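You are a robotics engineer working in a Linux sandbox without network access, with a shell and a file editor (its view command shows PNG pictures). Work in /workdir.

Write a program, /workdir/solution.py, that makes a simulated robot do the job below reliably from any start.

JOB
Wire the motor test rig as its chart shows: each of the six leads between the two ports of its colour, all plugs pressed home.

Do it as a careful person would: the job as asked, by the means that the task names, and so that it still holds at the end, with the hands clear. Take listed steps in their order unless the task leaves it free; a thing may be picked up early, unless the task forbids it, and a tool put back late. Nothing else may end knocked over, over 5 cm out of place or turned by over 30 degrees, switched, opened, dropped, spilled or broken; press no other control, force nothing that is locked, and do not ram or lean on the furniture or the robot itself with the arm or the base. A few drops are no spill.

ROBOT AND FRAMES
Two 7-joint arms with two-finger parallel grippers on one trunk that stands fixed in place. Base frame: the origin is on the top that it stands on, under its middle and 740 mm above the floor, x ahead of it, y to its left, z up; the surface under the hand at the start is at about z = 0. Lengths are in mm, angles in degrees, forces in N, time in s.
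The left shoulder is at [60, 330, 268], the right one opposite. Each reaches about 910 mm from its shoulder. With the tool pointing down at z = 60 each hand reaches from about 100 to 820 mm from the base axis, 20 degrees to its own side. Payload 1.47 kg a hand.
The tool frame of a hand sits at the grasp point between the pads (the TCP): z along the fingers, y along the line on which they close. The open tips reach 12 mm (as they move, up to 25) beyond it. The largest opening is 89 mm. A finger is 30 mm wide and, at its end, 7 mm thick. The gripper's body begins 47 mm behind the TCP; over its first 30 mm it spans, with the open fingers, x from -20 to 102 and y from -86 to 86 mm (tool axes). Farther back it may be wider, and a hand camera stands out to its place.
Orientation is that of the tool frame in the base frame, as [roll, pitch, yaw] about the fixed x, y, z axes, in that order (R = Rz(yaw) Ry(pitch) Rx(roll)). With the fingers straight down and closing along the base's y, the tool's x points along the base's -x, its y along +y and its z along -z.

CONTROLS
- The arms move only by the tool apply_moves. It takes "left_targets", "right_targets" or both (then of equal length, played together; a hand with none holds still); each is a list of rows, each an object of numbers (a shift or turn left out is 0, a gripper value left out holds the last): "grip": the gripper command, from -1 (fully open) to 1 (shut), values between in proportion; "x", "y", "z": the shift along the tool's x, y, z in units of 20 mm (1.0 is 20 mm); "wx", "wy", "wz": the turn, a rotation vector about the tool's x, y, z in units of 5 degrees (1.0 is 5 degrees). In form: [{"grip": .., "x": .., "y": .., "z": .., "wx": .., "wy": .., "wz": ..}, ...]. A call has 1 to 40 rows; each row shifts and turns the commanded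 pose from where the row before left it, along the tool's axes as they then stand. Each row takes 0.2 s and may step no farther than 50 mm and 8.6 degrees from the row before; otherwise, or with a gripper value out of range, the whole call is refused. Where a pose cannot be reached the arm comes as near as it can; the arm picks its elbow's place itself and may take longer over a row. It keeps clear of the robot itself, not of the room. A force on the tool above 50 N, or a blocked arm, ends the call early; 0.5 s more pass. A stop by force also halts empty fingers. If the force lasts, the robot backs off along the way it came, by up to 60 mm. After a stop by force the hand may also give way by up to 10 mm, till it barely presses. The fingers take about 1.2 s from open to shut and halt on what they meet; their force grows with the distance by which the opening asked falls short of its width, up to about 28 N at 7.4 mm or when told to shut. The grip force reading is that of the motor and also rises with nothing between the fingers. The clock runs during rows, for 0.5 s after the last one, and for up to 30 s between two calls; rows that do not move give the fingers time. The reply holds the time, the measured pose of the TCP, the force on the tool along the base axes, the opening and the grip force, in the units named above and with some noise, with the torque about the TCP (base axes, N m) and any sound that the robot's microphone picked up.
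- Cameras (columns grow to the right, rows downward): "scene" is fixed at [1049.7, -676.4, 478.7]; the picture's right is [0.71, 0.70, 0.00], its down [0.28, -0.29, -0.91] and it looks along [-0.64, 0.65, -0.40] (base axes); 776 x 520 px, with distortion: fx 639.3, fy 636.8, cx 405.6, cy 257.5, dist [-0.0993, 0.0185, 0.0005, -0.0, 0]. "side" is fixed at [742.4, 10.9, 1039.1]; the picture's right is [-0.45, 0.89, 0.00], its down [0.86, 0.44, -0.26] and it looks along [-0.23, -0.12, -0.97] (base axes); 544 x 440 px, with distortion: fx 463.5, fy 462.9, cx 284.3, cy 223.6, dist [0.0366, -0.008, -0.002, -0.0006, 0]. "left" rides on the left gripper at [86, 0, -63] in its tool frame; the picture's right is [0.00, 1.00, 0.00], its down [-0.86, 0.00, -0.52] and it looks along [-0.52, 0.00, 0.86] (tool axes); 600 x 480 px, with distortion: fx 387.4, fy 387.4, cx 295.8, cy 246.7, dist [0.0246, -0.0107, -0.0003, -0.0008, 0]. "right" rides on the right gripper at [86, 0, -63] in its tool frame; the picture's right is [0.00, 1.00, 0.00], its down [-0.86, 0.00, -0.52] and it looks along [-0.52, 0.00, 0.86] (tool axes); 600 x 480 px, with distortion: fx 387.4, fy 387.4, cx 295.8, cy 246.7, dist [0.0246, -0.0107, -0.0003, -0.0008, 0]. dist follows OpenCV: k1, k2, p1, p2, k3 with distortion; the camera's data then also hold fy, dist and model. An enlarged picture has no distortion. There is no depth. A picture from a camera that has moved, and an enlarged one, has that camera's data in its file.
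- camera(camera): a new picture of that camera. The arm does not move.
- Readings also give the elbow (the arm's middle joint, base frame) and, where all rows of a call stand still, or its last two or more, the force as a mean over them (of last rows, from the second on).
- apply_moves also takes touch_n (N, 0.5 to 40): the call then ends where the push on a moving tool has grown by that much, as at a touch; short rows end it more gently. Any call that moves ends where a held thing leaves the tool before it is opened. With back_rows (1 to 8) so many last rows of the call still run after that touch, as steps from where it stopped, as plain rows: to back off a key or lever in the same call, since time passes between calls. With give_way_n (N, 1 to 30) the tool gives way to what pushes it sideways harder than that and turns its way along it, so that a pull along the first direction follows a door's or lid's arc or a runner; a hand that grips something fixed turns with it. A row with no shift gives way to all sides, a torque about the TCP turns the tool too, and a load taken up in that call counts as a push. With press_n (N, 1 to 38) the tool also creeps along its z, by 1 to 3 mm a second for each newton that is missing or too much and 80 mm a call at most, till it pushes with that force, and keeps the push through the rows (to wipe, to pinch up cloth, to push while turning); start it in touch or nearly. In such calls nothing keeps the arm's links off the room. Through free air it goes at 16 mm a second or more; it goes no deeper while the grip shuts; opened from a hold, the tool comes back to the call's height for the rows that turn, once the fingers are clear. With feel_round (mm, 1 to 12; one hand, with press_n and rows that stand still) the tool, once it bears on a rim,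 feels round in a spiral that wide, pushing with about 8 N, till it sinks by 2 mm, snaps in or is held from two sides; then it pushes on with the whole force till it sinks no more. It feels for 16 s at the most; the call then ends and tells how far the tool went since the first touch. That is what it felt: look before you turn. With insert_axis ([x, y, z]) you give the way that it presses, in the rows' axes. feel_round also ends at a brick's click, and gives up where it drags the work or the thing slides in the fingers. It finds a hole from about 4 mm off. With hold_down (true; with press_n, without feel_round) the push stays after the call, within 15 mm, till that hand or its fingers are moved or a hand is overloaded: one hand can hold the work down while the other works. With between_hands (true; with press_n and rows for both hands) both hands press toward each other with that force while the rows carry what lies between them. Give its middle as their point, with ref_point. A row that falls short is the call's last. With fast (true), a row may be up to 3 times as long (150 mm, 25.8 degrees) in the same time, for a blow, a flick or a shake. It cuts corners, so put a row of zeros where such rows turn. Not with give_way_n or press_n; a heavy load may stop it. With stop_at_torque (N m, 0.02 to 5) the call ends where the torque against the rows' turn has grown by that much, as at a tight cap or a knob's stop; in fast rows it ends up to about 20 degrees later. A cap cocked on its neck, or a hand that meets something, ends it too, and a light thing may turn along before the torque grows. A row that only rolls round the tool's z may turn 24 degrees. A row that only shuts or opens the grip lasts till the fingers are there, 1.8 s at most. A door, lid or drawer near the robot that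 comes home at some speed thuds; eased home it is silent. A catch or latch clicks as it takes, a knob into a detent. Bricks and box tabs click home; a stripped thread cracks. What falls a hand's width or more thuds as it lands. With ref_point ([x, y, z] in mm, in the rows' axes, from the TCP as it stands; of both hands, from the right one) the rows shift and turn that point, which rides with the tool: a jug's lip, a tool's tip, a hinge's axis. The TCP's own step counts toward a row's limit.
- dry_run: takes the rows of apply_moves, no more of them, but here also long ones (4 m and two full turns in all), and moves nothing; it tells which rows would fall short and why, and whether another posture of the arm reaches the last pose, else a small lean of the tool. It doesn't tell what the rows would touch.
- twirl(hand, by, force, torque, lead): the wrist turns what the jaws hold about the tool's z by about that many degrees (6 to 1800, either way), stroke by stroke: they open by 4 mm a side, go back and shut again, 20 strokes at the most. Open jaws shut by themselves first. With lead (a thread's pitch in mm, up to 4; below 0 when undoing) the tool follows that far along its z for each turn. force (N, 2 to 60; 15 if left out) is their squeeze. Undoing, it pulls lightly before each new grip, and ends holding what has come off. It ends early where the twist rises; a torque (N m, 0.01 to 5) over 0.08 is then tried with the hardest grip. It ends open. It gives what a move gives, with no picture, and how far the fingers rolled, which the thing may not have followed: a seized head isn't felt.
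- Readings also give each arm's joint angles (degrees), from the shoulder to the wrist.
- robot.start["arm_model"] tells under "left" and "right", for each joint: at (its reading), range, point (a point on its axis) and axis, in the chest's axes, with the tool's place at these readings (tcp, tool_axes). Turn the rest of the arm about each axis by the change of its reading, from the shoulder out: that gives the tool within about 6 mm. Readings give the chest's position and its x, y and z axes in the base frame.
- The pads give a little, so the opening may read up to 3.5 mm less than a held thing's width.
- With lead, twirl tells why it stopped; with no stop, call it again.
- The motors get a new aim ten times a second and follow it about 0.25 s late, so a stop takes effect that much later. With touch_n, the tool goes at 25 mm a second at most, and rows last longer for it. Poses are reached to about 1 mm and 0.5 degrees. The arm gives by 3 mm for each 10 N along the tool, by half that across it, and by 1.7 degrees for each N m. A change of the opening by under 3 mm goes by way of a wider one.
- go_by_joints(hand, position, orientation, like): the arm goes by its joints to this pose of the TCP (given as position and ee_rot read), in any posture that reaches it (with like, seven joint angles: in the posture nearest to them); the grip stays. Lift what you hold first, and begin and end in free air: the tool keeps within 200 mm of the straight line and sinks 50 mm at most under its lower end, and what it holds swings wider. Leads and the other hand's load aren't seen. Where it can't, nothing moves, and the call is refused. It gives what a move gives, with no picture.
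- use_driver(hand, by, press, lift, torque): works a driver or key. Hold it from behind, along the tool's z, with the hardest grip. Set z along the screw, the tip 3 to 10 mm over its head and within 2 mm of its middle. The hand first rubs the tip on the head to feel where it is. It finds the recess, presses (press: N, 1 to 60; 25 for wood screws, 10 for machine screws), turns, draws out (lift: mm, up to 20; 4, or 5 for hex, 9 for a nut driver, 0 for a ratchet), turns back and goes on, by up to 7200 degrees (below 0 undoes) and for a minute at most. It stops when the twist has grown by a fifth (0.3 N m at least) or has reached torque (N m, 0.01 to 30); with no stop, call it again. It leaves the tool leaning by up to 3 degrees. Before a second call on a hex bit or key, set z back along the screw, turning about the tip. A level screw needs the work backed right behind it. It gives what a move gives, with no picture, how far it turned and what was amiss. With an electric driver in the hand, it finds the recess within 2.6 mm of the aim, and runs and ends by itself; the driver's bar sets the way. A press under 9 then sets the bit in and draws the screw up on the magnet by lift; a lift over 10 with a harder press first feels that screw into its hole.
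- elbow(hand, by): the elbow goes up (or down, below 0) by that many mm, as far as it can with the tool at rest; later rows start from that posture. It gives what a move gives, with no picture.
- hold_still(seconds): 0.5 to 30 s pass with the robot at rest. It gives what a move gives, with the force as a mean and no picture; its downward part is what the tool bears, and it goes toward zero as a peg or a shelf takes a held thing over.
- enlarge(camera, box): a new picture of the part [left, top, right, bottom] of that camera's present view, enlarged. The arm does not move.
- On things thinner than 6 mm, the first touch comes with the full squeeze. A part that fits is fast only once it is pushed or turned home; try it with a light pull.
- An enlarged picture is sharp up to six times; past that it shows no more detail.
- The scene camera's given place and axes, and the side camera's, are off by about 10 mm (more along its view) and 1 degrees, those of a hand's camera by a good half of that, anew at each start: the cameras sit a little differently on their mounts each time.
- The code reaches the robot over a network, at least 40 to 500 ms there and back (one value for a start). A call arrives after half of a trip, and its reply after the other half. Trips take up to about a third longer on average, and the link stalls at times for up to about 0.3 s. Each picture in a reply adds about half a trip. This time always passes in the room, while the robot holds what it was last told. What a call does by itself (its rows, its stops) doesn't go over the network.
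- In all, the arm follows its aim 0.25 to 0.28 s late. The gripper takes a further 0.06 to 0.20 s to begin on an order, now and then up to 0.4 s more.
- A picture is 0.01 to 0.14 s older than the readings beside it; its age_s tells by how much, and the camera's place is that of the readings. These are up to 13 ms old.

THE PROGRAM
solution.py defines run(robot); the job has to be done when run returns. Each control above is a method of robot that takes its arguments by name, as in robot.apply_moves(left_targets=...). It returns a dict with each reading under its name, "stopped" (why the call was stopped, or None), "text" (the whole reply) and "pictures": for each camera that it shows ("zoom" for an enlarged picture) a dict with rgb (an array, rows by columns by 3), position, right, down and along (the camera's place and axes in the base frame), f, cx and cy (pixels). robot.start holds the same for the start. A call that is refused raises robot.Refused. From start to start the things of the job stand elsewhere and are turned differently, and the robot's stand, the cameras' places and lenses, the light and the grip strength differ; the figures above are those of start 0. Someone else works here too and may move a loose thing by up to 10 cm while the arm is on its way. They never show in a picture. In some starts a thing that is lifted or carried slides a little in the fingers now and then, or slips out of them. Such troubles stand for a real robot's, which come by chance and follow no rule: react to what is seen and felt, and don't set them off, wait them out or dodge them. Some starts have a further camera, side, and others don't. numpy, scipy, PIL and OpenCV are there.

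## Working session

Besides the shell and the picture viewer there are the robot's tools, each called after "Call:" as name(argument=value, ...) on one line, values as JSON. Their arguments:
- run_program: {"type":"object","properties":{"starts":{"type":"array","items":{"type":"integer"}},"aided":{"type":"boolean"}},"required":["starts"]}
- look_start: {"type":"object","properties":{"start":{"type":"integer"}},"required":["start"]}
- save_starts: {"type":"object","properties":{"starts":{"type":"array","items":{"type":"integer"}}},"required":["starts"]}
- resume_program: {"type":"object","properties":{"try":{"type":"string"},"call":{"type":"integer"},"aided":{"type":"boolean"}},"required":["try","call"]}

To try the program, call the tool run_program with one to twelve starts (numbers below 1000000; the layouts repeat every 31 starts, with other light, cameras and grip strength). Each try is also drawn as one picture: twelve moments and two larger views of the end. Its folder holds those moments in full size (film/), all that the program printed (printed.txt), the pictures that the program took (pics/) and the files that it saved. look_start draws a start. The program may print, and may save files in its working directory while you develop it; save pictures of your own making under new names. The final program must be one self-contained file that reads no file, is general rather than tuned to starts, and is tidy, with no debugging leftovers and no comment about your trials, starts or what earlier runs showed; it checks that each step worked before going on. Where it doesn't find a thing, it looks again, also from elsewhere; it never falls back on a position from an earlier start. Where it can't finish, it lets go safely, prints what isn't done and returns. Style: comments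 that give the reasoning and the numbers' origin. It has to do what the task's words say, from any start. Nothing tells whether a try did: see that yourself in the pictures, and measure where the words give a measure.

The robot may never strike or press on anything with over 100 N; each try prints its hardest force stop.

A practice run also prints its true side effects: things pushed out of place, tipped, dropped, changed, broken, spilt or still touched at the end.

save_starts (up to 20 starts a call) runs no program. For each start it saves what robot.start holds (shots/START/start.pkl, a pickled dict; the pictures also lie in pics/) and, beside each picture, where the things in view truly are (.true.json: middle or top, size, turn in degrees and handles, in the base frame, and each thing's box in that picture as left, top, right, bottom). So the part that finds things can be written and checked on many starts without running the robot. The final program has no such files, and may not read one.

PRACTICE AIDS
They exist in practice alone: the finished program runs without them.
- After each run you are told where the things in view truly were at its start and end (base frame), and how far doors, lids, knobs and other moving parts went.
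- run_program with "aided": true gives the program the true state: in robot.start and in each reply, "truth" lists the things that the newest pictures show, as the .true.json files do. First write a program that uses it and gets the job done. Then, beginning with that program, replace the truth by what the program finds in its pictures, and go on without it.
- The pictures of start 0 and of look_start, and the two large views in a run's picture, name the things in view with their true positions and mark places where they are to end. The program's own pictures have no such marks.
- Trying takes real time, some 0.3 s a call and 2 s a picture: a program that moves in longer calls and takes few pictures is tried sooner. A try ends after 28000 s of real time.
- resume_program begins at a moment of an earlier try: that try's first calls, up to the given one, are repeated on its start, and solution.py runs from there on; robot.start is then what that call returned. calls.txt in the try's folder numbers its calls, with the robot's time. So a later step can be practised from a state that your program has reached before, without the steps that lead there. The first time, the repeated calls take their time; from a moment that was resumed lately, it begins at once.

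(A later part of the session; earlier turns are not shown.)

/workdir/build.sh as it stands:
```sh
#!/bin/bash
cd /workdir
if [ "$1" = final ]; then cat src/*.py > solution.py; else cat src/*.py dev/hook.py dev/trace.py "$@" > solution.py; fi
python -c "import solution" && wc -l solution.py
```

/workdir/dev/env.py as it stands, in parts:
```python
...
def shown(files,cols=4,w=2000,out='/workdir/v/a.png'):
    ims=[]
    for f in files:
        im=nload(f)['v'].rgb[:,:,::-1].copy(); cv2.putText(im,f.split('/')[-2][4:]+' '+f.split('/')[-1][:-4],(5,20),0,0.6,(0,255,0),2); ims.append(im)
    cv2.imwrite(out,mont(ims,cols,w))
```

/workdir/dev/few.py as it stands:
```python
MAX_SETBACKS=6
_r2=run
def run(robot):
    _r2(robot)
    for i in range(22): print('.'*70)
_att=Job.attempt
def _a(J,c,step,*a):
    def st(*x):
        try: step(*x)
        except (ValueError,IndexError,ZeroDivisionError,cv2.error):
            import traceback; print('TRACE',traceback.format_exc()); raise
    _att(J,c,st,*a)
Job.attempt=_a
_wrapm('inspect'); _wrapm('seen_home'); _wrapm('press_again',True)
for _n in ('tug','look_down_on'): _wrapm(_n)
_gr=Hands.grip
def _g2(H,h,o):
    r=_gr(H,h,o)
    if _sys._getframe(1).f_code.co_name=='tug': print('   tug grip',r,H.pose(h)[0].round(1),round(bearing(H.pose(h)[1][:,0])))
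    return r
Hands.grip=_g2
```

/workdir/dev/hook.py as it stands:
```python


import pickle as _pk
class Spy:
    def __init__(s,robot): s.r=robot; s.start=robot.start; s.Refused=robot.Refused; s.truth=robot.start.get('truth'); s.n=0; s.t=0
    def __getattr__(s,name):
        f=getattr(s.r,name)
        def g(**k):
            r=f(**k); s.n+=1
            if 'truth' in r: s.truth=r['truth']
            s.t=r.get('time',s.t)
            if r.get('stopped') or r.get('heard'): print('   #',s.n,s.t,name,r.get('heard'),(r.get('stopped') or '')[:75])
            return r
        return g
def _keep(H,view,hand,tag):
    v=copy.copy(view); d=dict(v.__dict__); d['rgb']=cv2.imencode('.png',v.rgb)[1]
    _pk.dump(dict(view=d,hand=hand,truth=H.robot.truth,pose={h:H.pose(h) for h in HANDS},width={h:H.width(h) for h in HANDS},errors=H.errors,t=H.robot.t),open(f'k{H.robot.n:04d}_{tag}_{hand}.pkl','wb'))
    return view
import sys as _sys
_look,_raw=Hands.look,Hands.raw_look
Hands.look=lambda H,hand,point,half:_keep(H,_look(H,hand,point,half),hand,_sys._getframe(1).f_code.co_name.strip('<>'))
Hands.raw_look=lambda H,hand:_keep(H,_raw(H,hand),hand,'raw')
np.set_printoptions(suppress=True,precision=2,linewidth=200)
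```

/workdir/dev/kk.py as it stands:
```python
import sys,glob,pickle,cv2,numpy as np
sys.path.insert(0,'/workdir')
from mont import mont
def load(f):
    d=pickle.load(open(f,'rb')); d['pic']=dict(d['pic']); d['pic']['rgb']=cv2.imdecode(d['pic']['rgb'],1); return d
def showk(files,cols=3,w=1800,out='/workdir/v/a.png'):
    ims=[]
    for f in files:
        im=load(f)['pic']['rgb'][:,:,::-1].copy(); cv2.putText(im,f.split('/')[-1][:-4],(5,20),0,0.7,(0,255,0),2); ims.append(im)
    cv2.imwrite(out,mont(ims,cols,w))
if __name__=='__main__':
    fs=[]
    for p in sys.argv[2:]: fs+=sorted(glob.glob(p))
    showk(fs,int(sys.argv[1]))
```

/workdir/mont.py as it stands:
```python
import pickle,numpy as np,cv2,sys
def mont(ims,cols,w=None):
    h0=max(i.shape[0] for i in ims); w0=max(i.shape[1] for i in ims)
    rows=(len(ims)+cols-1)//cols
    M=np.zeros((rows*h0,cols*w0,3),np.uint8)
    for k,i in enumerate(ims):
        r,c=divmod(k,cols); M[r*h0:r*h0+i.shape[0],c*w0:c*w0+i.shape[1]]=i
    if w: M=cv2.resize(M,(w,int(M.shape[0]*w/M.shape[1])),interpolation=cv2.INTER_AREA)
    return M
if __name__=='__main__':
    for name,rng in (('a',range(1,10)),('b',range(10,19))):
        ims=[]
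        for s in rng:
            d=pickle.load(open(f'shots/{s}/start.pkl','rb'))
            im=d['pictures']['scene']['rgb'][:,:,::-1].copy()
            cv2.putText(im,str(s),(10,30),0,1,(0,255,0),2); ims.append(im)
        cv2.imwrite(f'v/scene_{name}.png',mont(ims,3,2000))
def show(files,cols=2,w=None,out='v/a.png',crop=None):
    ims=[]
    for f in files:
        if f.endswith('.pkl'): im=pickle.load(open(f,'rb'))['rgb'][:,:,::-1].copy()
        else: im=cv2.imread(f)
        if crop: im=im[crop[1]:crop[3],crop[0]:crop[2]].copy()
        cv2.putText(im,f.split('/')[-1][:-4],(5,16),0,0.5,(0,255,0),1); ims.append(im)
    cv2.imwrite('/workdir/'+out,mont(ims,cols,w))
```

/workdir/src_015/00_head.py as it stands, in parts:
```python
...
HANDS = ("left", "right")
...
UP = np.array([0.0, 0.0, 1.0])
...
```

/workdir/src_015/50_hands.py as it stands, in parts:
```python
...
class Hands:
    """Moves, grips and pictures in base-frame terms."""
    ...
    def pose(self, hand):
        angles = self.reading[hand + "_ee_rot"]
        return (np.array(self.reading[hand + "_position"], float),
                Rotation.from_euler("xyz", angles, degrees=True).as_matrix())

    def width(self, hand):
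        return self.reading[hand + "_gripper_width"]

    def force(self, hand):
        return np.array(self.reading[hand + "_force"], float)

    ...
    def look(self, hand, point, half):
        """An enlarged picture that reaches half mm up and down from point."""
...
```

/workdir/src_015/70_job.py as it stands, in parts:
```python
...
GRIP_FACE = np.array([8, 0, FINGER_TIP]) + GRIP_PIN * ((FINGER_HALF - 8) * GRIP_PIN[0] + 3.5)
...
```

```bash
cd /workdir && grep -n -B22 -A32 "standing plug was missed" runs/015_start67/printed.txt | cut -c1-220; echo ......; grep -n -B14 -A14 "slipped" runs/015_start86/printed.txt | cut -c1-220
```

```text
100-   SEATED yellow left [-0.3  0.5  0.2] [-9.4  6.1 24.2] 460.3
101->> 298 465.3 pick orange elb 564 531
102-   301 spot left orange [427.4 297.    6. ] 140 [6] -> [leftP([494.4 275.9  11.8] pin[ 0.99 -0.11 -0.12] w80 s0.87)] 
103-   304 look_down_on orange leftP([494.4 275.9  11.8] pin[ 0.99 -0.11 -0.12] w80 s0.87) -> P([493.8 275.2   5. ] pin[ 0.99 -0.11 -0.01] w84 s0.90) 
104-   # 309 486.3 apply_moves None stopped in row 11 (left hand): the force on the tool changed by as much as 
105-   310 straddle left 0 -> None (array([484.4, 276.7,   0.1]), 18.6)
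106-   311 close_on left  -> True 12.2
107->> 313 493.2 hand_over orange left elb 559 536
108-   321 present orange left  0 -> P([392.1 248.7 157.5] pin[-0.04 -0.03 -1.  ] w24 s0.84) 
109-   326 close_on right  -> True 12.6
110->> 326 515.9 drop_end left elb 551 467
111->> 328 518.5 hand_over orange right elb 556 467
112-   336 present orange right  0 -> P([426.1 230.2  98.3] pin[ 0.04 -0.07 -1.  ] w9 s0.87) 
113-   339 close_on left  -> True 12.5
114->> 339 537.3 plug_in orange right elb 561 497
115-   343 measure orange right -> P([457.4  27.   63.2] pin[-0. -0. -1.] w-150 s0.82) inhand [ 0.7  0.1 -0.3] [ 0.  0. -0.]
116-   347 enter orange right -> None (np.float64(8.8), array([0.5, 0.3, 0.3]))
117-   # 348 550.0 apply_moves None stopped in row 9 (right hand): the force on the tool changed by as much as 
118->> 351 553.3 grip_standing orange right 4 elb 529 481
119-   356 close_on right  -> True 12.5
120->> 360 563.8 grip_standing orange right 4 elb 529 475
121-   363 close_on right  -> False 2.8
122:orange lead: the standing plug was missed
123->> 367 575.6 hand_over orange left elb 550 528
124-   375 present orange left  15 -> P([ 430.4 -210.4  113.2] pin[-0.43  0.52 -0.74] w33 s0.82) 
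125-   380 close_on right  -> True 12.9
126->> 380 601.3 plug_in orange right elb 522 543
127-   384 measure orange right -> P([458.5  30.2  59.5] pin[-0.01  0.02 -1.  ] w-146 s0.84) inhand [0.1 0.  2.9] [-0.02  0.01  0.01]
128-   388 enter orange right -> None (np.float64(10.5), array([0.4, 0.8, 2.2]))
129-   # 389 616.1 apply_moves snap 
130-   391 press_home orange right 307 -> True 
131-   SEATED orange right [ 0.5  0.3 -0.1] [-7.5 -4.3 19.8] 618.2
132->> 395 623.5 plug_in orange left elb 531 512
133-   398 measure orange left -> P([440.8 107.9  63.8] pin[ 0.03  0.07 -1.  ] w-28 s0.79) inhand [-0.  -0.  -1.2] [ 0.07 -0.   -0.04]
134-   403 enter orange left -> None (np.float64(10.2), array([-0.9, -1.1,  3.8]))
135-   # 404 633.9 apply_moves snap 
136-   406 press_home orange left 320 -> True 
137-   SEATED orange left [0.3 0.  0.5] [-7.7  1.9 22.8] 636.0
138->> 410 641.8 pick white elb 556 484
139-   413 spot right white [ 429.1 -303.     6. ] 140 [6] -> [rightP([ 390.8 -252.9    2.7] pin[0.68 0.73 0.05] w135 s0.86)] 
140-   416 look_down_on white rightP([ 390.8 -252.9    2.7] pin[0.68 0.73 0.05] w135 s0.86) -> P([ 391.6 -252.3    3.7] pin[ 0.68  0.73 -0.01] w137 s0.85) 
141-   # 419 662.8 apply_moves None stopped in row 10 (right hand): the force on the tool changed by as much as
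142-   420 straddle right 0 -> None (array([ 384.4, -258.2,    0.2]), 20.4)
143-   421 close_on right  -> True 14.2
144->> 423 669.6 hand_over white right elb 536 527
145-   431 present white right  -40 -> P([ 377.5 -278.2  149.3] pin[ 0.02 -0.03 -1.  ] w-20 s0.76) 
146-   435 close_on left  -> True 13.9
147->> 435 701.3 drop_end right elb 463 452
148->> 437 703.8 hand_over white left elb 463 474
149-   445 present white left  0 -> P([ 409.6 -206.1   84.5] pin[ 0.02  0.29 -0.96] w-9 s0.73) 
150-   449 close_on right  -> True 13.7
151->> 449 735.6 plug_in white right elb 498 540
152-   453 measure white right -> P([459.3 -13.7  64.8] pin[ 0.03  0.02 -1.  ] w-88 s0.70) inhand [-0.7  0.  -0.1] [ 0.03 -0.02 -0.01]
153-   # 459 751.8 apply_moves snap stopped in row 10 (right hand): it sank and bears again, or is held from tw
154-   459 enter white right -> None (np.float64(0.4), array([-1.2,  0.6, -0.3]))
......
110->> 317 548.4 pick orange elb 559 544
111-   320 spot left orange [428.8 247.6   6. ] 140 [6] -> [leftP([508.2 228.5   5.8] pin[1.   0.   0.01] w90 s0.90)] 
112-   323 look_down_on orange leftP([508.2 228.5   5.8] pin[1.   0.   0.01] w90 s0.90) -> P([508.2 228.8   5.8] pin[ 1. -0. -0.] w90 s0.91) 
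113-   # 326 568.7 apply_moves None stopped in row 10 (left hand): the force on the tool changed by as much as 
114-   327 straddle left 0 -> None (array([500.3, 228.2,   0.1]), 19.7)
115-   328 close_on left  -> True 11.9
116->> 330 576.1 hand_over orange left elb 557 542
117-   338 present orange left  0 -> P([391.9 199.5 159.6] pin[-0.04 -0.03 -1.  ] w23 s0.85) 
118-   343 close_on right  -> True 12.5
119->> 343 601.5 drop_end left elb 542 485
120->> 345 604.1 hand_over orange right elb 551 485
121-   353 present orange right  0 -> P([427.3 178.4 100.9] pin[ 0.04 -0.11 -0.99] w6 s0.85) 
122-   357 close_on left  -> True 12.7
123->> 357 625.6 plug_in orange right elb 555 528
124:orange lead: a plug slipped out of the fingers
125->> 361 633.1 hand_over orange right elb 531 530
126-   369 present orange right  15 -> P([426.4 173.5 112.6] pin[-0.03 -0.31 -0.95] w26 s0.81) 
127-   375 close_on left  -> True 13.3
128->> 375 656.0 plug_in orange right elb 542 508
129-   379 measure orange right -> P([460.3 -19.6  66.6] pin[ 0.   -0.02 -1.  ] w-146 s0.81) inhand [ 0.7 -0.7 -1.1] [ 0.02  0.01 -0.01]
130-   384 enter orange right -> None (np.float64(9.1), array([-1.9, -0.5,  4.8]))
131-   # 385 670.5 apply_moves snap 
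132-   387 press_home orange right 301 -> True 
133-   SEATED orange right [ 0.3 -0.3  0.1] [-4.5 -5.2 19.1] 672.9
134->> 391 678.4 plug_in orange left elb 515 541
135-   394 measure orange left -> P([440.8  56.   61.3] pin[-0.01 -0.01 -1.  ] w-35 s0.75) inhand [-0.9 -0.2  0.2] [-0.01 -0.    0.  ]
136-   399 enter orange left -> None (np.float64(9.5), array([-1.1, -0.2,  3.5]))
137-   # 400 690.4 apply_moves snap 
138-   402 press_home orange left 314 -> True 
```

```bash
cd /workdir && grep -h "inhand" runs/015_start*/printed.txt | sed -E 's/.*measure ([a-z]+) ([a-z]+).* s([0-9.]+)\) inhand/\1 \2 \3/' | awk '{print}' | column -c 200 | head -60
```

```text
bash: column: command not found
```

```bash
cd /workdir && sed -n 340,368p runs/015_start67/calls.txt | cut -c1-260; ls runs/015_start67 | grep -E "k03[3-8]"; cat dev/env.py; grep -h "inhand" runs/015_start*/printed.txt | sed -E 's/.*measure ([a-z]+) ([a-z]+).* s([0-9.]+)\) inhand/\3/' | awk -F'[][]' '{n=split($2,a," "); d=sqrt(a[1]^2+a[2]^2+a[3]^2); printf "%.1f ", d} END {print ""}'
```

```text
340 540.0 s apply_moves
341 542.1 s apply_moves
342 542.2 s enlarge
343 542.6 s enlarge
344 544.2 s apply_moves
345 545.1 s apply_moves
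346 546.1 s apply_moves
347 547.6 s apply_moves
348 550.0 s apply_moves
349 551.2 s hold_still
350 552.2 s apply_moves
351 553.3 s apply_moves
352 554.4 s apply_moves
353 555.3 s apply_moves
354 556.2 s apply_moves
355 557.1 s apply_moves
356 558.4 s apply_moves
357 560.5 s apply_moves
358 561.8 s hold_still
359 562.7 s apply_moves
360 563.8 s apply_moves
361 565.1 s apply_moves
362 566.1 s apply_moves
363 567.6 s apply_moves
364 568.9 s apply_moves
365 570.5 s hold_still
366 573.3 s apply_moves
367 575.6 s apply_moves
368 579.9 s apply_moves
k0331_present_left.pkl
k0334_present_left.pkl
k0336_present_left.pkl
k0342_measure_left.pkl
k0343_measure_right.pkl
k0370_present_right.pkl
k0373_present_right.pkl
k0375_present_right.pkl
k0383_measure_left.pkl
k0384_measure_right.pkl
import sys,glob,pickle,time,os
sys.path.insert(0,'/workdir/dev'); sys.path.insert(0,'/workdir')
for _f in sorted(glob.glob('/workdir/src/[0-4]*.py')): exec(compile(open(_f).read(),_f,'exec'))
from kk import load,showk
from mont import mont
np.set_printoptions(suppress=True,precision=2,linewidth=200)
def fingers(pose,w):
    p,R=pose
    return [p+np.array([[x,s*y,z] for z in (FINGER_TIP,-30) for x in (-15,15) for y in (w/2,w/2+8)])@R.T for s in (1,-1)]
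def kview(d,covers=(),err=None):
    v=View(d['pic'])
    if err is None: v.place,v.axes=d['place'],d['axes']; v.focal=d.get('focal',v.focal)
    else: v=v.corrected(err)
    v.covers=covers; return v
def tplugs(d,col):
    out=[]
    for t in d['truth']:
        if t['name']==col+' plug':
            A=turn(UP*t['yaw'])@turn([t['tilt'],0,0])@np.diag([1.,-1,-1]); out.append(Plug(np.array(t['centre'])+A[:,2]*7.5,A))
    return out
def draw(view,shape,plugs,cols=((0,255,0),(255,0,255),(0,255,255)),label=''):
    im=view.rgb[:,:,::-1].copy()
    for i,pl in enumerate(plugs):
        pts,_,_=outline(shape,pl,view.place,view.covers)
        for u,v in view.project(pl.face+pts@pl.axes.T): cv2.circle(im,(int(round(u)),int(round(v))),1,cols[min(i,len(cols)-1)],-1)
    cv2.putText(im,label,(5,20),0,0.6,(0,255,0),2)
    return im
def ang(a,b): return math.degrees(math.acos(np.clip(a@b,-1,1)))
def nload(f):
    d=pickle.load(open(f,'rb')); v=View.__new__(View); v.__dict__.update(d['view']); v.rgb=cv2.imdecode(v.rgb,1); d['v']=v; return d
def shown(files,cols=4,w=2000,out='/workdir/v/a.png'):
    ims=[]
    for f in files:
        im=nload(f)['v'].rgb[:,:,::-1].copy(); cv2.putText(im,f.split('/')[-2][4:]+' '+f.split('/')[-1][:-4],(5,20),0,0.6,(0,255,0),2); ims.append(im)
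    cv2.imwrite(out,mont(ims,cols,w))
1.1 1.0 0.9 1.4 0.5 0.1 1.2 1.4 0.8 2.9 1.2 0.7 1.3 1.2 2.3 2.5 1.7 1.3 1.4 1.1 1.2 1.6 1.2 2.5 0.7 0.9 0.4 1.4 1.6 0.7 2.1 1.6 0.8 0.8 0.9 1.7 0.7 1.4 0.4 1.9 1.3 0.8 1.0 0.5 2.2 0.5 0.5 0.7 1.0 0.3 1.4 1.1 0.9 1.7 1.2 1.8 1.0 1.5 0.9 1.8 2.5 2.2 1.0 1.2 2.3 1.8 2.0 1.1 1.2 0.8 2.1 2.9 0.8 
```

```bash
cd /workdir && python -c "
exec(open('dev/env.py').read())
shown(['runs/015_start67/k0342_measure_left.pkl','runs/015_start67/k0343_measure_right.pkl','runs/015_start67/k0383_measure_left.pkl','runs/015_start67/k0384_measure_right.pkl'],4,2000)
"; ls runs/015_start67/ | grep -v pkl; ls runs/015_start67/film; ls runs/015_start67/pics | head -3
```

```text
calls.txt
film
film.png
pics
printed.txt
solution.py
00_0s.png
01_38s.png
02_68s.png
03_107s.png
04_152s.png
05_216s.png
06_270s.png
07_371s.png
08_511s.png
09_665s.png
10_741s.png
11_799s.png
000_left.json
000_left.png
000_right.json
```

View /workdir/v/a.png

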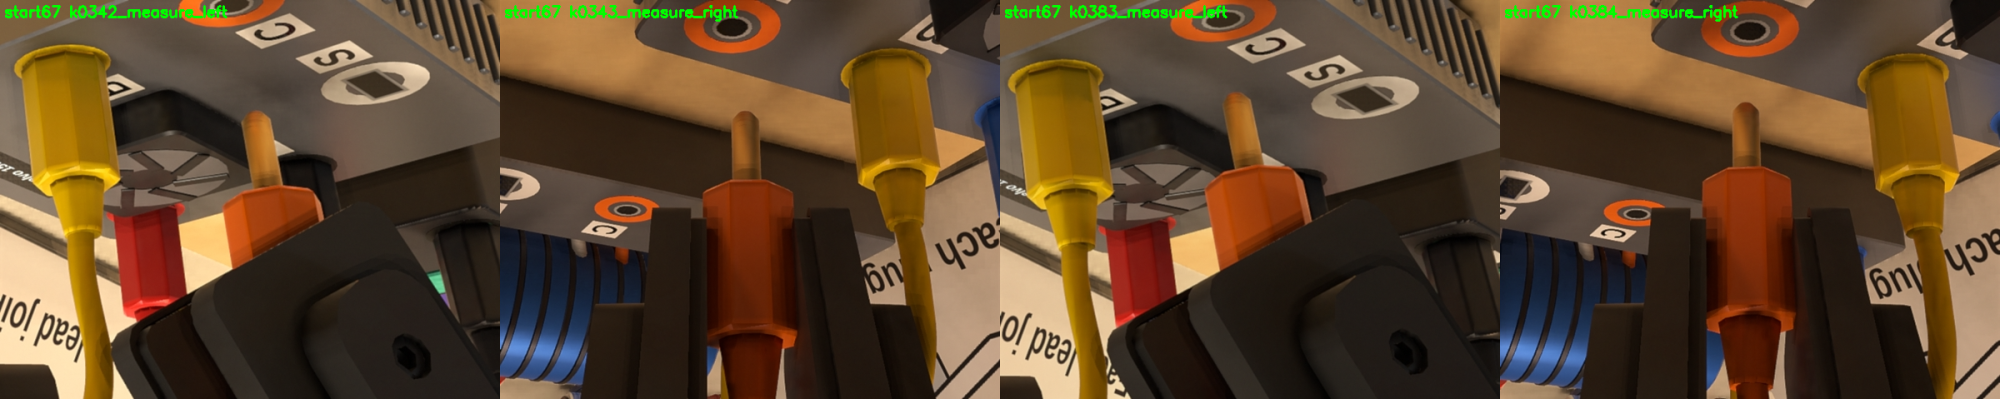

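```bash
cd /workdir && cat > dev/peek.py <<'EOF'
def run(robot):
    R=Spy(robot); H=Hands(R)
    for h in HANDS: print(h,H.pose(h)[0],H.force(h),H.reading[h+'_ft_torque'],H.width(h))
    p,r=H.pose('right'); f=p+r@GRIP_FACE; print('face',f)
    for h in HANDS: H.look(h,f+UP*8,30)
EOF
./build.sh dev/peek.py
```

```text
1587 solution.py
```

Call:
resume_program(try="runs/015_start67", call=349)

```text
start 67: the program ran to its end; ended at 553 s after 4 calls; force stops 0; side effects: rig orange lead a is still touched; rig orange lead b is still touched; rig orange lead is still touched; picture: runs/016_start67/film.png
truly, at the start (base frame, mm): red lead middle [336.0, -253.0, 3.0]; red plug middle [447.0, -259.0, 6.0], turned -93.0 degrees; red plug middle [226.0, -248.0, 6.0], turned 87.0 degrees; black lead middle [367.0, -351.0, 4.0]; black plug middle [477.0, -344.0, 6.0], turned -87.0 degrees; black plug middle [256.0, -358.0, 6.0], turned 92.0 degrees; blue lead middle [373.0, 254.0, 3.0]; blue plug middle [484.0, 244.0, 6.0], turned -95.0 degrees; blue plug middle [264.0, 264.0, 6.0], turned 85.0 degrees; yellow lead middle [354.0, 353.0, 3.0]; yellow plug middle [464.0, 343.0, 6.0], turned -95.0 degrees; yellow plug middle [244.0, 362.0, 6.0], turned 85.0 degrees; orange lead middle [377.0, 288.0, 3.0]; orange plug middle [487.0, 276.0, 6.0], turned -96.0 degrees; orange plug middle [267.0, 301.0, 6.0], turned 84.0 degrees; sensor lead middle [301.0, -331.0, 3.0]
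truly, at the end (base frame, mm): red lead middle [420.0, -58.0, 83.0]; red plug middle [413.0, -87.0, 45.0], turned -168.0 degrees; red plug middle [400.0, -39.0, 42.0], turned 14.0 degrees; black lead middle [444.0, -68.0, 103.0]; black plug middle [443.0, -87.0, 45.0], turned -170.0 degrees; black plug middle [432.0, -39.0, 42.0], turned 14.0 degrees; blue lead middle [397.0, 75.0, 98.0]; blue plug middle [386.0, 107.0, 40.0], turned 16.0 degrees; blue plug middle [398.0, 29.0, 42.0], turned 165.0 degrees; yellow lead middle [425.0, 76.0, 98.0]; yellow plug middle [414.0, 107.0, 40.0], turned 15.0 degrees; yellow plug middle [428.0, 29.0, 42.0], turned 164.0 degrees; orange lead middle [467.0, 74.0, 119.0]; orange plug middle [470.0, 138.0, 102.0], turned -2.0 degrees; orange plug middle [453.0, 40.0, 44.0], turned 166.0 degrees; sensor lead middle [298.0, -316.0, 3.0]
left [473.6 141.7 125.7] [-0.6 -0.4  0.3] [0.02, 0.0, 0.02] 12.5
right [460.4  25.1  74.5] [-0.1  0.6  2.8] [0.08, -0.03, -0.01] 12.6
face [458.2   29.58  41.65]
```

```bash
cd /workdir && ls runs/016_start67/*.pkl; python -c "
exec(open('dev/env.py').read())
shown(sorted(glob.glob('runs/016_start67/k*run*.pkl')),2,1400)
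"
```

```text
runs/016_start67/k0001_raw_left.pkl
runs/016_start67/k0002_raw_right.pkl
runs/016_start67/k0003_run_left.pkl
runs/016_start67/k0004_run_right.pkl
```

View /workdir/v/a.png

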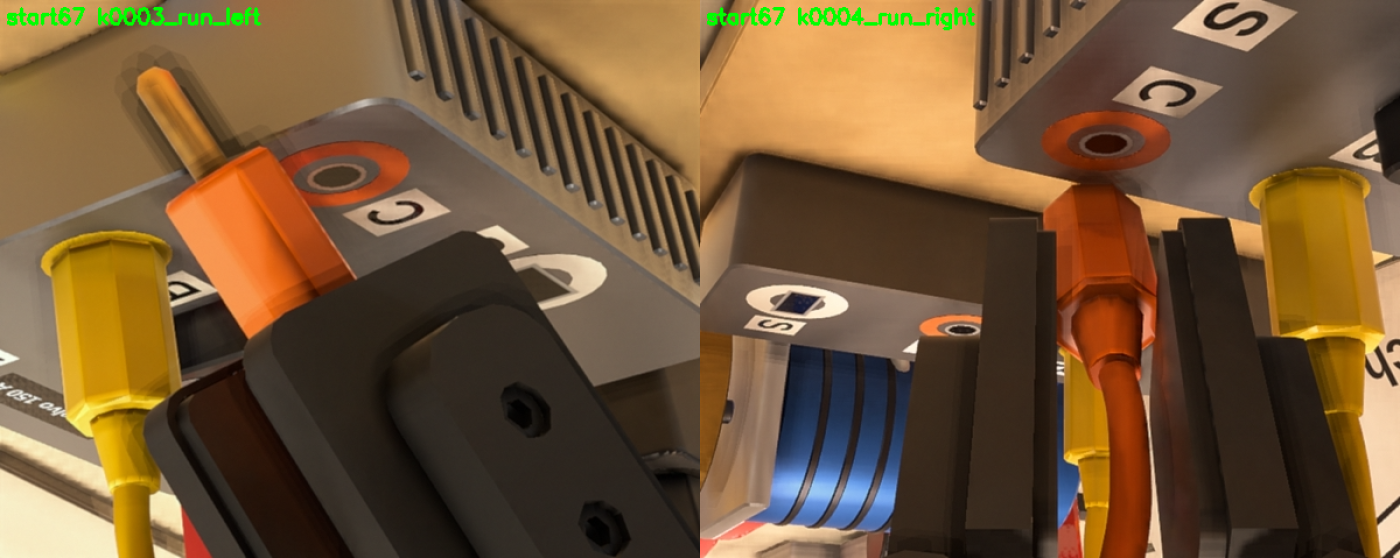

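```bash
cd /workdir && sed -i "s/range(22)/range(37)/" dev/few.py && ./build.sh dev/few.py && grep -l "unplug" runs/*/printed.txt
```

```text
1603 solution.py
runs/011_start15/printed.txt
```

Call:
run_program(starts=[41,42,43,44,45,47,48,49,50,52,53,57])

```text
start 41: the program ran to its end; ended at 709 s after 469 calls; force stops 0; side effects: none; picture: runs/017_start41/film.png
truly, at the start (base frame, mm): red lead middle [335.0, -316.0, 5.0]; red plug middle [445.0, -326.0, 6.0], turned -94.0 degrees; red plug middle [226.0, -305.0, 6.0], turned 86.0 degrees; black lead middle [355.0, -395.0, 3.0]; black plug middle [465.0, -394.0, 6.0], turned -89.0 degrees; black plug middle [244.0, -397.0, 6.0], turned 91.0 degrees; blue lead middle [343.0, 199.0, 3.0]; blue plug middle [454.0, 192.0, 6.0], turned -94.0 degrees; blue plug middle [233.0, 206.0, 6.0], turned 86.0 degrees; yellow lead middle [396.0, 296.0, 3.0]; yellow plug middle [507.0, 294.0, 6.0], turned -91.0 degrees; yellow plug middle [286.0, 298.0, 6.0], turned 89.0 degrees; orange lead middle [300.0, 259.0, 3.0]; orange plug middle [409.0, 240.0, 6.0], turned -100.0 degrees; orange plug middle [191.0, 279.0, 6.0], turned 80.0 degrees; sensor lead middle [371.0, -314.0, 3.0]
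truly, at the end (base frame, mm): red lead middle [420.0, -106.0, 83.0]; red plug middle [413.0, -137.0, 45.0], turned -161.0 degrees; red plug middle [400.0, -89.0, 42.0], turned 15.0 degrees; black lead middle [442.0, -118.0, 103.0]; black plug middle [443.0, -137.0, 45.0], turned -157.0 degrees; black plug middle [432.0, -89.0, 42.0], turned 15.0 degrees; blue lead middle [397.0, 26.0, 99.0]; blue plug middle [386.0, 57.0, 40.0], turned 13.0 degrees; blue plug middle [398.0, -21.0, 42.0], turned 163.0 degrees; yellow lead middle [426.0, 25.0, 98.0]; yellow plug middle [414.0, 57.0, 40.0], turned 14.0 degrees; yellow plug middle [428.0, -21.0, 42.0], turned 164.0 degrees; orange lead middle [457.0, 37.0, 73.0]; orange plug middle [442.0, 57.0, 40.0], turned 14.0 degrees; orange plug middle [458.0, -21.0, 42.0], turned 164.0 degrees; sensor lead middle [449.0, -5.0, 86.0]
..............
......................................................................
......................................................................
......................................................................
......................................................................
......................................................................
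......................................................................
......................................................................
......................................................................
......................................................................
......................................................................
......................................................................
......................................................................
......................................................................
......................................................................
......................................................................
......................................................................
......................................................................
......................................................................
......................................................................
......................................................................
......................................................................
......................................................................
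......................................................................
......................................................................
......................................................................
......................................................................
......................................................................
......................................................................
......................................................................
......................................................................
......................................................................
......................................................................
......................................................................
......................................................................
......................................................................

start 42: the program ran to its end; ended at 772 s after 455 calls; force stops 0; side effects: none; picture: runs/017_start42/film.png
truly, at the start (base frame, mm): red lead middle [338.0, -264.0, 3.0]; red plug middle [448.0, -266.0, 6.0], turned -91.0 degrees; red plug middle [228.0, -261.0, 6.0], turned 89.0 degrees; black lead middle [365.0, -344.0, 3.0]; black plug middle [475.0, -342.0, 6.0], turned -89.0 degrees; black plug middle [254.0, -347.0, 6.0], turned 91.0 degrees; blue lead middle [305.0, 260.0, 3.0]; blue plug middle [415.0, 250.0, 6.0], turned -95.0 degrees; blue plug middle [195.0, 270.0, 6.0], turned 85.0 degrees; yellow lead middle [315.0, 348.0, 3.0]; yellow plug middle [424.0, 330.0, 6.0], turned -99.0 degrees; yellow plug middle [206.0, 366.0, 6.0], turned 81.0 degrees; orange lead middle [373.0, 310.0, 3.0]; orange plug middle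 [482.0, 327.0, 6.0], turned -81.0 degrees; orange plug middle [264.0, 293.0, 6.0], turned 99.0 degrees; sensor lead middle [385.0, -304.0, 3.0]
truly, at the end (base frame, mm): red lead middle [420.0, -58.0, 83.0]; red plug middle [413.0, -87.0, 45.0], turned -169.0 degrees; red plug middle [400.0, -39.0, 42.0], turned 15.0 degrees; black lead middle [443.0, -66.0, 103.0]; black plug middle [443.0, -87.0, 45.0], turned -166.0 degrees; black plug middle [432.0, -39.0, 42.0], turned 15.0 degrees; blue lead middle [397.0, 75.0, 99.0]; blue plug middle [386.0, 107.0, 40.0], turned 14.0 degrees; blue plug middle [398.0, 29.0, 42.0], turned 165.0 degrees; yellow lead middle [425.0, 76.0, 98.0]; yellow plug middle [414.0, 107.0, 40.0], turned 15.0 degrees; yellow plug middle [428.0, 29.0, 42.0], turned 164.0 degrees; orange lead middle [456.0, 87.0, 73.0]; orange plug middle [442.0, 107.0, 40.0], turned 17.0 degrees; orange plug middle [458.0, 29.0, 42.0], turned 165.0 degrees; sensor lead middle [448.0, 45.0, 86.0]
..............
......................................................................
......................................................................
......................................................................
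......................................................................
......................................................................
......................................................................
......................................................................
......................................................................
......................................................................
......................................................................
......................................................................
......................................................................
......................................................................
......................................................................
......................................................................
......................................................................
......................................................................
......................................................................
......................................................................
......................................................................
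......................................................................
......................................................................
......................................................................
......................................................................
......................................................................
......................................................................
......................................................................
......................................................................
......................................................................
......................................................................
......................................................................
......................................................................
......................................................................
......................................................................
......................................................................

start 43: the program ran to its end; ended at 688 s after 464 calls; force stops 0; side effects: none; picture: runs/017_start43/film.png
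truly, at the start (base frame, mm): red lead middle [375.0, -269.0, 3.0]; red plug middle [486.0, -266.0, 6.0], turned -89.0 degrees; red plug middle [265.0, -271.0, 6.0], turned 91.0 degrees; black lead middle [315.0, -337.0, 3.0]; black plug middle [424.0, -347.0, 6.0], turned -98.0 degrees; black plug middle [205.0, -317.0, 6.0], turned 82.0 degrees; blue lead middle [392.0, 250.0, 3.0]; blue plug middle [503.0, 247.0, 6.0], turned -92.0 degrees; blue plug middle [282.0, 254.0, 6.0], turned 88.0 degrees; yellow lead middle [301.0, 316.0, 8.0]; yellow plug middle [411.0, 333.0, 6.0], turned -79.0 degrees; yellow plug middle [194.0, 290.0, 6.0], turned 101.0 degrees; orange lead middle [373.0, 302.0, 3.0]; orange plug middle [483.0, 302.0, 6.0], turned -90.0 degrees; orange plug middle [262.0, 303.0, 6.0], turned 90.0 degrees; sensor lead middle [393.0, -313.0, 3.0]
truly, at the end (base frame, mm): red lead middle [421.0, -58.0, 83.0]; red plug middle [413.0, -87.0, 45.0], turned -170.0 degrees; red plug middle [400.0, -39.0, 42.0], turned 15.0 degrees; black lead middle [433.0, -70.0, 104.0]; black plug middle [443.0, -87.0, 45.0], turned -164.0 degrees; black plug middle [432.0, -39.0, 42.0], turned 17.0 degrees; blue lead middle [398.0, 75.0, 99.0]; blue plug middle [386.0, 107.0, 40.0], turned 12.0 degrees; blue plug middle [398.0, 29.0, 42.0], turned 164.0 degrees; yellow lead middle [420.0, 70.0, 100.0]; yellow plug middle [414.0, 107.0, 40.0], turned 12.0 degrees; yellow plug middle [428.0, 29.0, 42.0], turned 163.0 degrees; orange lead middle [458.0, 87.0, 75.0]; orange plug middle [442.0, 107.0, 40.0], turned 13.0 degrees; orange plug middle [458.0, 29.0, 42.0], turned 164.0 degrees; sensor lead middle [450.0, 45.0, 88.0]
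..............
......................................................................
......................................................................
......................................................................
......................................................................
......................................................................
......................................................................
......................................................................
......................................................................
......................................................................
......................................................................
......................................................................
......................................................................
......................................................................
......................................................................
......................................................................
......................................................................
......................................................................
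......................................................................
......................................................................
......................................................................
......................................................................
......................................................................
......................................................................
......................................................................
......................................................................
......................................................................
......................................................................
......................................................................
......................................................................
......................................................................
......................................................................
......................................................................
......................................................................
......................................................................
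......................................................................

start 44: the program ran to its end; ended at 746 s after 456 calls; force stops 0; side effects: none; picture: runs/017_start44/film.png
truly, at the start (base frame, mm): red lead middle [366.0, -265.0, 3.0]; red plug middle [477.0, -266.0, 6.0], turned -91.0 degrees; red plug middle [256.0, -263.0, 6.0], turned 89.0 degrees; black lead middle [368.0, -353.0, 3.0]; black plug middle [478.0, -353.0, 6.0], turned -90.0 degrees; black plug middle [257.0, -353.0, 6.0], turned 90.0 degrees; blue lead middle [357.0, 253.0, 3.0]; blue plug middle [467.0, 247.0, 6.0], turned -93.0 degrees; yellow lead middle [380.0, 350.0, 3.0]; yellow plug middle [490.0, 345.0, 6.0], turned -92.0 degrees; yellow plug middle [269.0, 354.0, 6.0], turned 88.0 degrees; orange lead middle [381.0, 300.0, 3.0]; orange plug middle [491.0, 306.0, 6.0], turned -87.0 degrees; orange plug middle [271.0, 294.0, 6.0], turned 93.0 degrees; sensor lead middle [334.0, -310.0, 3.0]; white plug middle [441.0, -316.0, 5.0], turned -93.0 degrees
truly, at the end (base frame, mm): red lead middle [420.0, -58.0, 83.0]; red plug middle [413.0, -87.0, 45.0], turned -169.0 degrees; red plug middle [400.0, -39.0, 42.0], turned 15.0 degrees; black lead middle [443.0, -66.0, 103.0]; black plug middle [443.0, -87.0, 45.0], turned -165.0 degrees; black plug middle [432.0, -39.0, 42.0], turned 15.0 degrees; blue lead middle [398.0, 76.0, 98.0]; blue plug middle [386.0, 107.0, 40.0], turned 12.0 degrees; blue plug middle [398.0, 29.0, 42.0], turned 164.0 degrees; yellow lead middle [426.0, 76.0, 99.0]; yellow plug middle [414.0, 107.0, 40.0], turned 13.0 degrees; yellow plug middle [428.0, 29.0, 42.0], turned 164.0 degrees; orange lead middle [456.0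, 87.0, 72.0]; orange plug middle [442.0, 107.0, 40.0], turned 15.0 degrees; orange plug middle [458.0, 29.0, 42.0], turned 165.0 degrees; sensor lead middle [448.0, 45.0, 86.0]
..............
......................................................................
......................................................................
......................................................................
......................................................................
......................................................................
......................................................................
......................................................................
......................................................................
......................................................................
......................................................................
......................................................................
......................................................................
......................................................................
......................................................................
......................................................................
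......................................................................
......................................................................
......................................................................
......................................................................
......................................................................
......................................................................
......................................................................
......................................................................
......................................................................
......................................................................
......................................................................
......................................................................
......................................................................
......................................................................
......................................................................
......................................................................
......................................................................
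......................................................................
......................................................................
......................................................................

start 45: the program ran to its end; ended at 1617 s after 1010 calls; force stops 0; side effects: none; picture: runs/017_start45/film.png
truly, at the start (base frame, mm): red lead middle [412.0, -303.0, 3.0]; red plug middle [520.0, -326.0, 6.0], turned -102.0 degrees; red plug middle [304.0, -280.0, 6.0], turned 78.0 degrees; black lead middle [415.0, -402.0, 3.0]; black plug middle [525.0, -401.0, 6.0], turned -89.0 degrees; black plug middle [304.0, -403.0, 6.0], turned 91.0 degrees; blue lead middle [405.0, 190.0, 3.0]; blue plug middle [514.0, 175.0, 6.0], turned -98.0 degrees; blue plug middle [296.0, 206.0, 6.0], turned 82.0 degrees; yellow lead middle [436.0, 300.0, 3.0]; yellow plug middle [547.0, 296.0, 6.0], turned -92.0 degrees; yellow plug middle [326.0, 305.0, 6.0], turned 88.0 degrees; orange lead middle [455.0, 242.0, 3.0]; orange plug middle [565.0, 235.0, 6.0], turned -93.0 degrees; orange plug middle [344.0, 248.0, 6.0], turned 87.0 degrees; sensor lead middle [434.0, -362.0, 3.0]
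truly, at the end (base frame, mm): red lead middle [469.0, -108.0, 83.0]; red plug middle [463.0, -137.0, 45.0], turned -172.0 degrees; red plug middle [450.0, -89.0, 42.0], turned 15.0 degrees; black lead middle [494.0, -115.0, 103.0]; black plug middle [493.0, -137.0, 45.0], turned -167.0 degrees; black plug middle [482.0, -89.0, 42.0], turned 14.0 degrees; blue lead middle [406.0, 190.0, 3.0]; blue plug middle [516.0, 174.0, 6.0], turned -98.0 degrees; blue plug middle [296.0, 206.0, 6.0], turned 81.0 degrees; yellow lead middle [474.0, 26.0, 99.0]; yellow plug middle [464.0, 57.0, 40.0], turned 15.0 degrees; yellow plug middle [478.0, -21.0, 42.0], turned 163.0 degrees; orange lead middle [505.0, 37.0, 72.0]; orange plug middle [492.0, 57.0, 40.0], turned 13.0 degrees; orange plug middle [508.0, -21.0, 42.0], turned 164.0 degrees; sensor lead middle [498.0, -5.0, 87.0]
..............
......................................................................
......................................................................
......................................................................
......................................................................
......................................................................
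......................................................................
......................................................................
......................................................................
......................................................................
......................................................................
......................................................................
......................................................................
......................................................................
......................................................................
......................................................................
......................................................................
......................................................................
......................................................................
......................................................................
......................................................................
......................................................................
......................................................................
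......................................................................
......................................................................
......................................................................
......................................................................
......................................................................
......................................................................
......................................................................
......................................................................
......................................................................
......................................................................
......................................................................
......................................................................
......................................................................

start 47: the program ran to its end; ended at 715 s after 474 calls; force stops 0; side effects: none; picture: runs/017_start47/film.png
truly, at the start (base frame, mm): red lead middle [453.0, -320.0, 3.0]; red plug middle [564.0, -329.0, 6.0], turned -94.0 degrees; red plug middle [343.0, -312.0, 6.0], turned 86.0 degrees; black lead middle [418.0, -403.0, 3.0]; black plug middle [528.0, -403.0, 6.0], turned -90.0 degrees; black plug middle [307.0, -403.0, 6.0], turned 90.0 degrees; blue lead middle [355.0, 222.0, 3.0]; blue plug middle [466.0, 210.0, 6.0], turned -96.0 degrees; blue plug middle [246.0, 234.0, 6.0], turned 84.0 degrees; yellow lead middle [333.0, 269.0, 3.0]; yellow plug middle [444.0, 270.0, 6.0], turned -90.0 degrees; yellow plug middle [222.0, 268.0, 6.0], turned 90.0 degrees; orange lead middle [448.0, 253.0, 5.0]; orange plug middle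 [558.0, 264.0, 6.0], turned -87.0 degrees; orange plug middle [337.0, 245.0, 7.0], turned 95.0 degrees; sensor lead middle [419.0, -354.0, 3.0]
truly, at the end (base frame, mm): red lead middle [469.0, -108.0, 83.0]; red plug middle [463.0, -137.0, 45.0], turned -167.0 degrees; red plug middle [450.0, -89.0, 42.0], turned 14.0 degrees; black lead middle [494.0, -116.0, 104.0]; black plug middle [493.0, -137.0, 45.0], turned -177.0 degrees; black plug middle [482.0, -89.0, 42.0], turned 15.0 degrees; blue lead middle [446.0, 25.0, 99.0]; blue plug middle [436.0, 57.0, 40.0], turned 13.0 degrees; blue plug middle [448.0, -21.0, 42.0], turned 164.0 degrees; yellow lead middle [474.0, 26.0, 98.0]; yellow plug middle [464.0, 57.0, 40.0], turned 13.0 degrees; yellow plug middle [478.0, -21.0, 42.0], turned 164.0 degrees; orange lead middle [516.0, 26.0, 78.0]; orange plug middle [492.0, 57.0, 40.0], turned 7.0 degrees; orange plug middle [508.0, -21.0, 42.0], turned 165.0 degrees; sensor lead middle [498.0, -5.0, 86.0]
..............
......................................................................
......................................................................
......................................................................
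......................................................................
......................................................................
......................................................................
......................................................................
......................................................................
......................................................................
......................................................................
......................................................................
......................................................................
......................................................................
......................................................................
......................................................................
......................................................................
......................................................................
......................................................................
......................................................................
......................................................................
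......................................................................
......................................................................
......................................................................
......................................................................
......................................................................
......................................................................
......................................................................
......................................................................
......................................................................
......................................................................
......................................................................
......................................................................
......................................................................
......................................................................
......................................................................

start 48: the program ran to its end; ended at 1199 s after 777 calls; force stops 0; side effects: none; picture: runs/017_start48/film.png
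truly, at the start (base frame, mm): red lead middle [378.0, -307.0, 3.0]; red plug middle [488.0, -293.0, 6.0], turned -83.0 degrees; red plug middle [269.0, -320.0, 6.0], turned 97.0 degrees; black lead middle [390.0, -398.0, 3.0]; black plug middle [500.0, -391.0, 6.0], turned -86.0 degrees; black plug middle [279.0, -406.0, 6.0], turned 94.0 degrees; blue lead middle [439.0, 184.0, 3.0]; blue plug middle [550.0, 177.0, 6.0], turned -94.0 degrees; blue plug middle [329.0, 191.0, 6.0], turned 86.0 degrees; yellow lead middle [418.0, 293.0, 3.0]; yellow plug middle [529.0, 293.0, 6.0], turned -90.0 degrees; yellow plug middle [308.0, 293.0, 6.0], turned 90.0 degrees; orange lead middle [337.0, 251.0, 3.0]; orange plug middle [445.0, 229.0, 6.0], turned -101.0 degrees; orange plug middle [228.0, 273.0, 6.0], turned 79.0 degrees; sensor lead middle [402.0, -355.0, 3.0]
truly, at the end (base frame, mm): red lead middle [460.0, -118.0, 104.0]; red plug middle [463.0, -137.0, 45.0], turned -168.0 degrees; red plug middle [450.0, -89.0, 42.0], turned 15.0 degrees; black lead middle [494.0, -112.0, 102.0]; black plug middle [493.0, -137.0, 45.0], turned -163.0 degrees; black plug middle [482.0, -89.0, 42.0], turned 15.0 degrees; blue lead middle [445.0, 26.0, 99.0]; blue plug middle [448.0, -21.0, 42.0], turned -180.0 degrees; blue plug middle [436.0, 57.0, 40.0], turned 21.0 degrees; yellow lead middle [475.0, 26.0, 99.0]; yellow plug middle [464.0, 57.0, 40.0], turned 15.0 degrees; yellow plug middle [478.0, -21.0, 42.0], turned 164.0 degrees; orange lead middle [508.0, 37.0, 74.0]; orange plug middle [492.0, 57.0, 40.0], turned 15.0 degrees; orange plug middle [508.0, -21.0, 42.0], turned 164.0 degrees; sensor lead middle [498.0, -5.0, 85.0]
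..............
......................................................................
......................................................................
......................................................................
......................................................................
......................................................................
......................................................................
......................................................................
......................................................................
......................................................................
......................................................................
......................................................................
......................................................................
......................................................................
......................................................................
......................................................................
......................................................................
......................................................................
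......................................................................
......................................................................
......................................................................
......................................................................
......................................................................
......................................................................
......................................................................
......................................................................
......................................................................
......................................................................
......................................................................
......................................................................
......................................................................
......................................................................
......................................................................
......................................................................
......................................................................
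......................................................................

start 49: the program ran to its end; ended at 696 s after 455 calls; force stops 0; side effects: none; picture: runs/017_start49/film.png
truly, at the start (base frame, mm): red lead middle [381.0, -303.0, 3.0]; red plug middle [492.0, -297.0, 6.0], turned -87.0 degrees; red plug middle [271.0, -309.0, 6.0], turned 93.0 degrees; black lead middle [337.0, -389.0, 3.0]; black plug middle [448.0, -389.0, 6.0], turned -90.0 degrees; black plug middle [227.0, -390.0, 6.0], turned 90.0 degrees; blue lead middle [297.0, 192.0, 3.0]; blue plug middle [406.0, 212.0, 6.0], turned -80.0 degrees; blue plug middle [188.0, 173.0, 6.0], turned 100.0 degrees; yellow lead middle [392.0, 297.0, 3.0]; yellow plug middle [501.0, 284.0, 6.0], turned -97.0 degrees; yellow plug middle [282.0, 311.0, 6.0], turned 83.0 degrees; orange lead middle [368.0, 249.0, 3.0]; orange plug middle [477.0, 227.0, 6.0], turned -102.0 degrees; orange plug middle [260.0, 271.0, 6.0], turned 78.0 degrees; sensor lead middle [278.0, -328.0, 3.0]
truly, at the end (base frame, mm): red lead middle [421.0, -108.0, 84.0]; red plug middle [413.0, -137.0, 45.0], turned -168.0 degrees; red plug middle [400.0, -89.0, 42.0], turned 14.0 degrees; black lead middle [443.0, -116.0, 103.0]; black plug middle [443.0, -137.0, 45.0], turned -170.0 degrees; black plug middle [432.0, -89.0, 42.0], turned 14.0 degrees; blue lead middle [397.0, 26.0, 99.0]; blue plug middle [386.0, 57.0, 40.0], turned 15.0 degrees; blue plug middle [398.0, -21.0, 42.0], turned 165.0 degrees; yellow lead middle [424.0, 26.0, 98.0]; yellow plug middle [414.0, 57.0, 40.0], turned 17.0 degrees; yellow plug middle [428.0, -21.0, 42.0], turned 164.0 degrees; orange lead middle [456.0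, 37.0, 72.0]; orange plug middle [442.0, 57.0, 40.0], turned 12.0 degrees; orange plug middle [458.0, -21.0, 42.0], turned 164.0 degrees; sensor lead middle [447.0, -5.0, 86.0]
..............
......................................................................
......................................................................
......................................................................
......................................................................
......................................................................
......................................................................
......................................................................
......................................................................
......................................................................
......................................................................
......................................................................
......................................................................
......................................................................
......................................................................
......................................................................
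......................................................................
......................................................................
......................................................................
......................................................................
......................................................................
......................................................................
......................................................................
......................................................................
......................................................................
......................................................................
......................................................................
......................................................................
......................................................................
......................................................................
......................................................................
......................................................................
......................................................................
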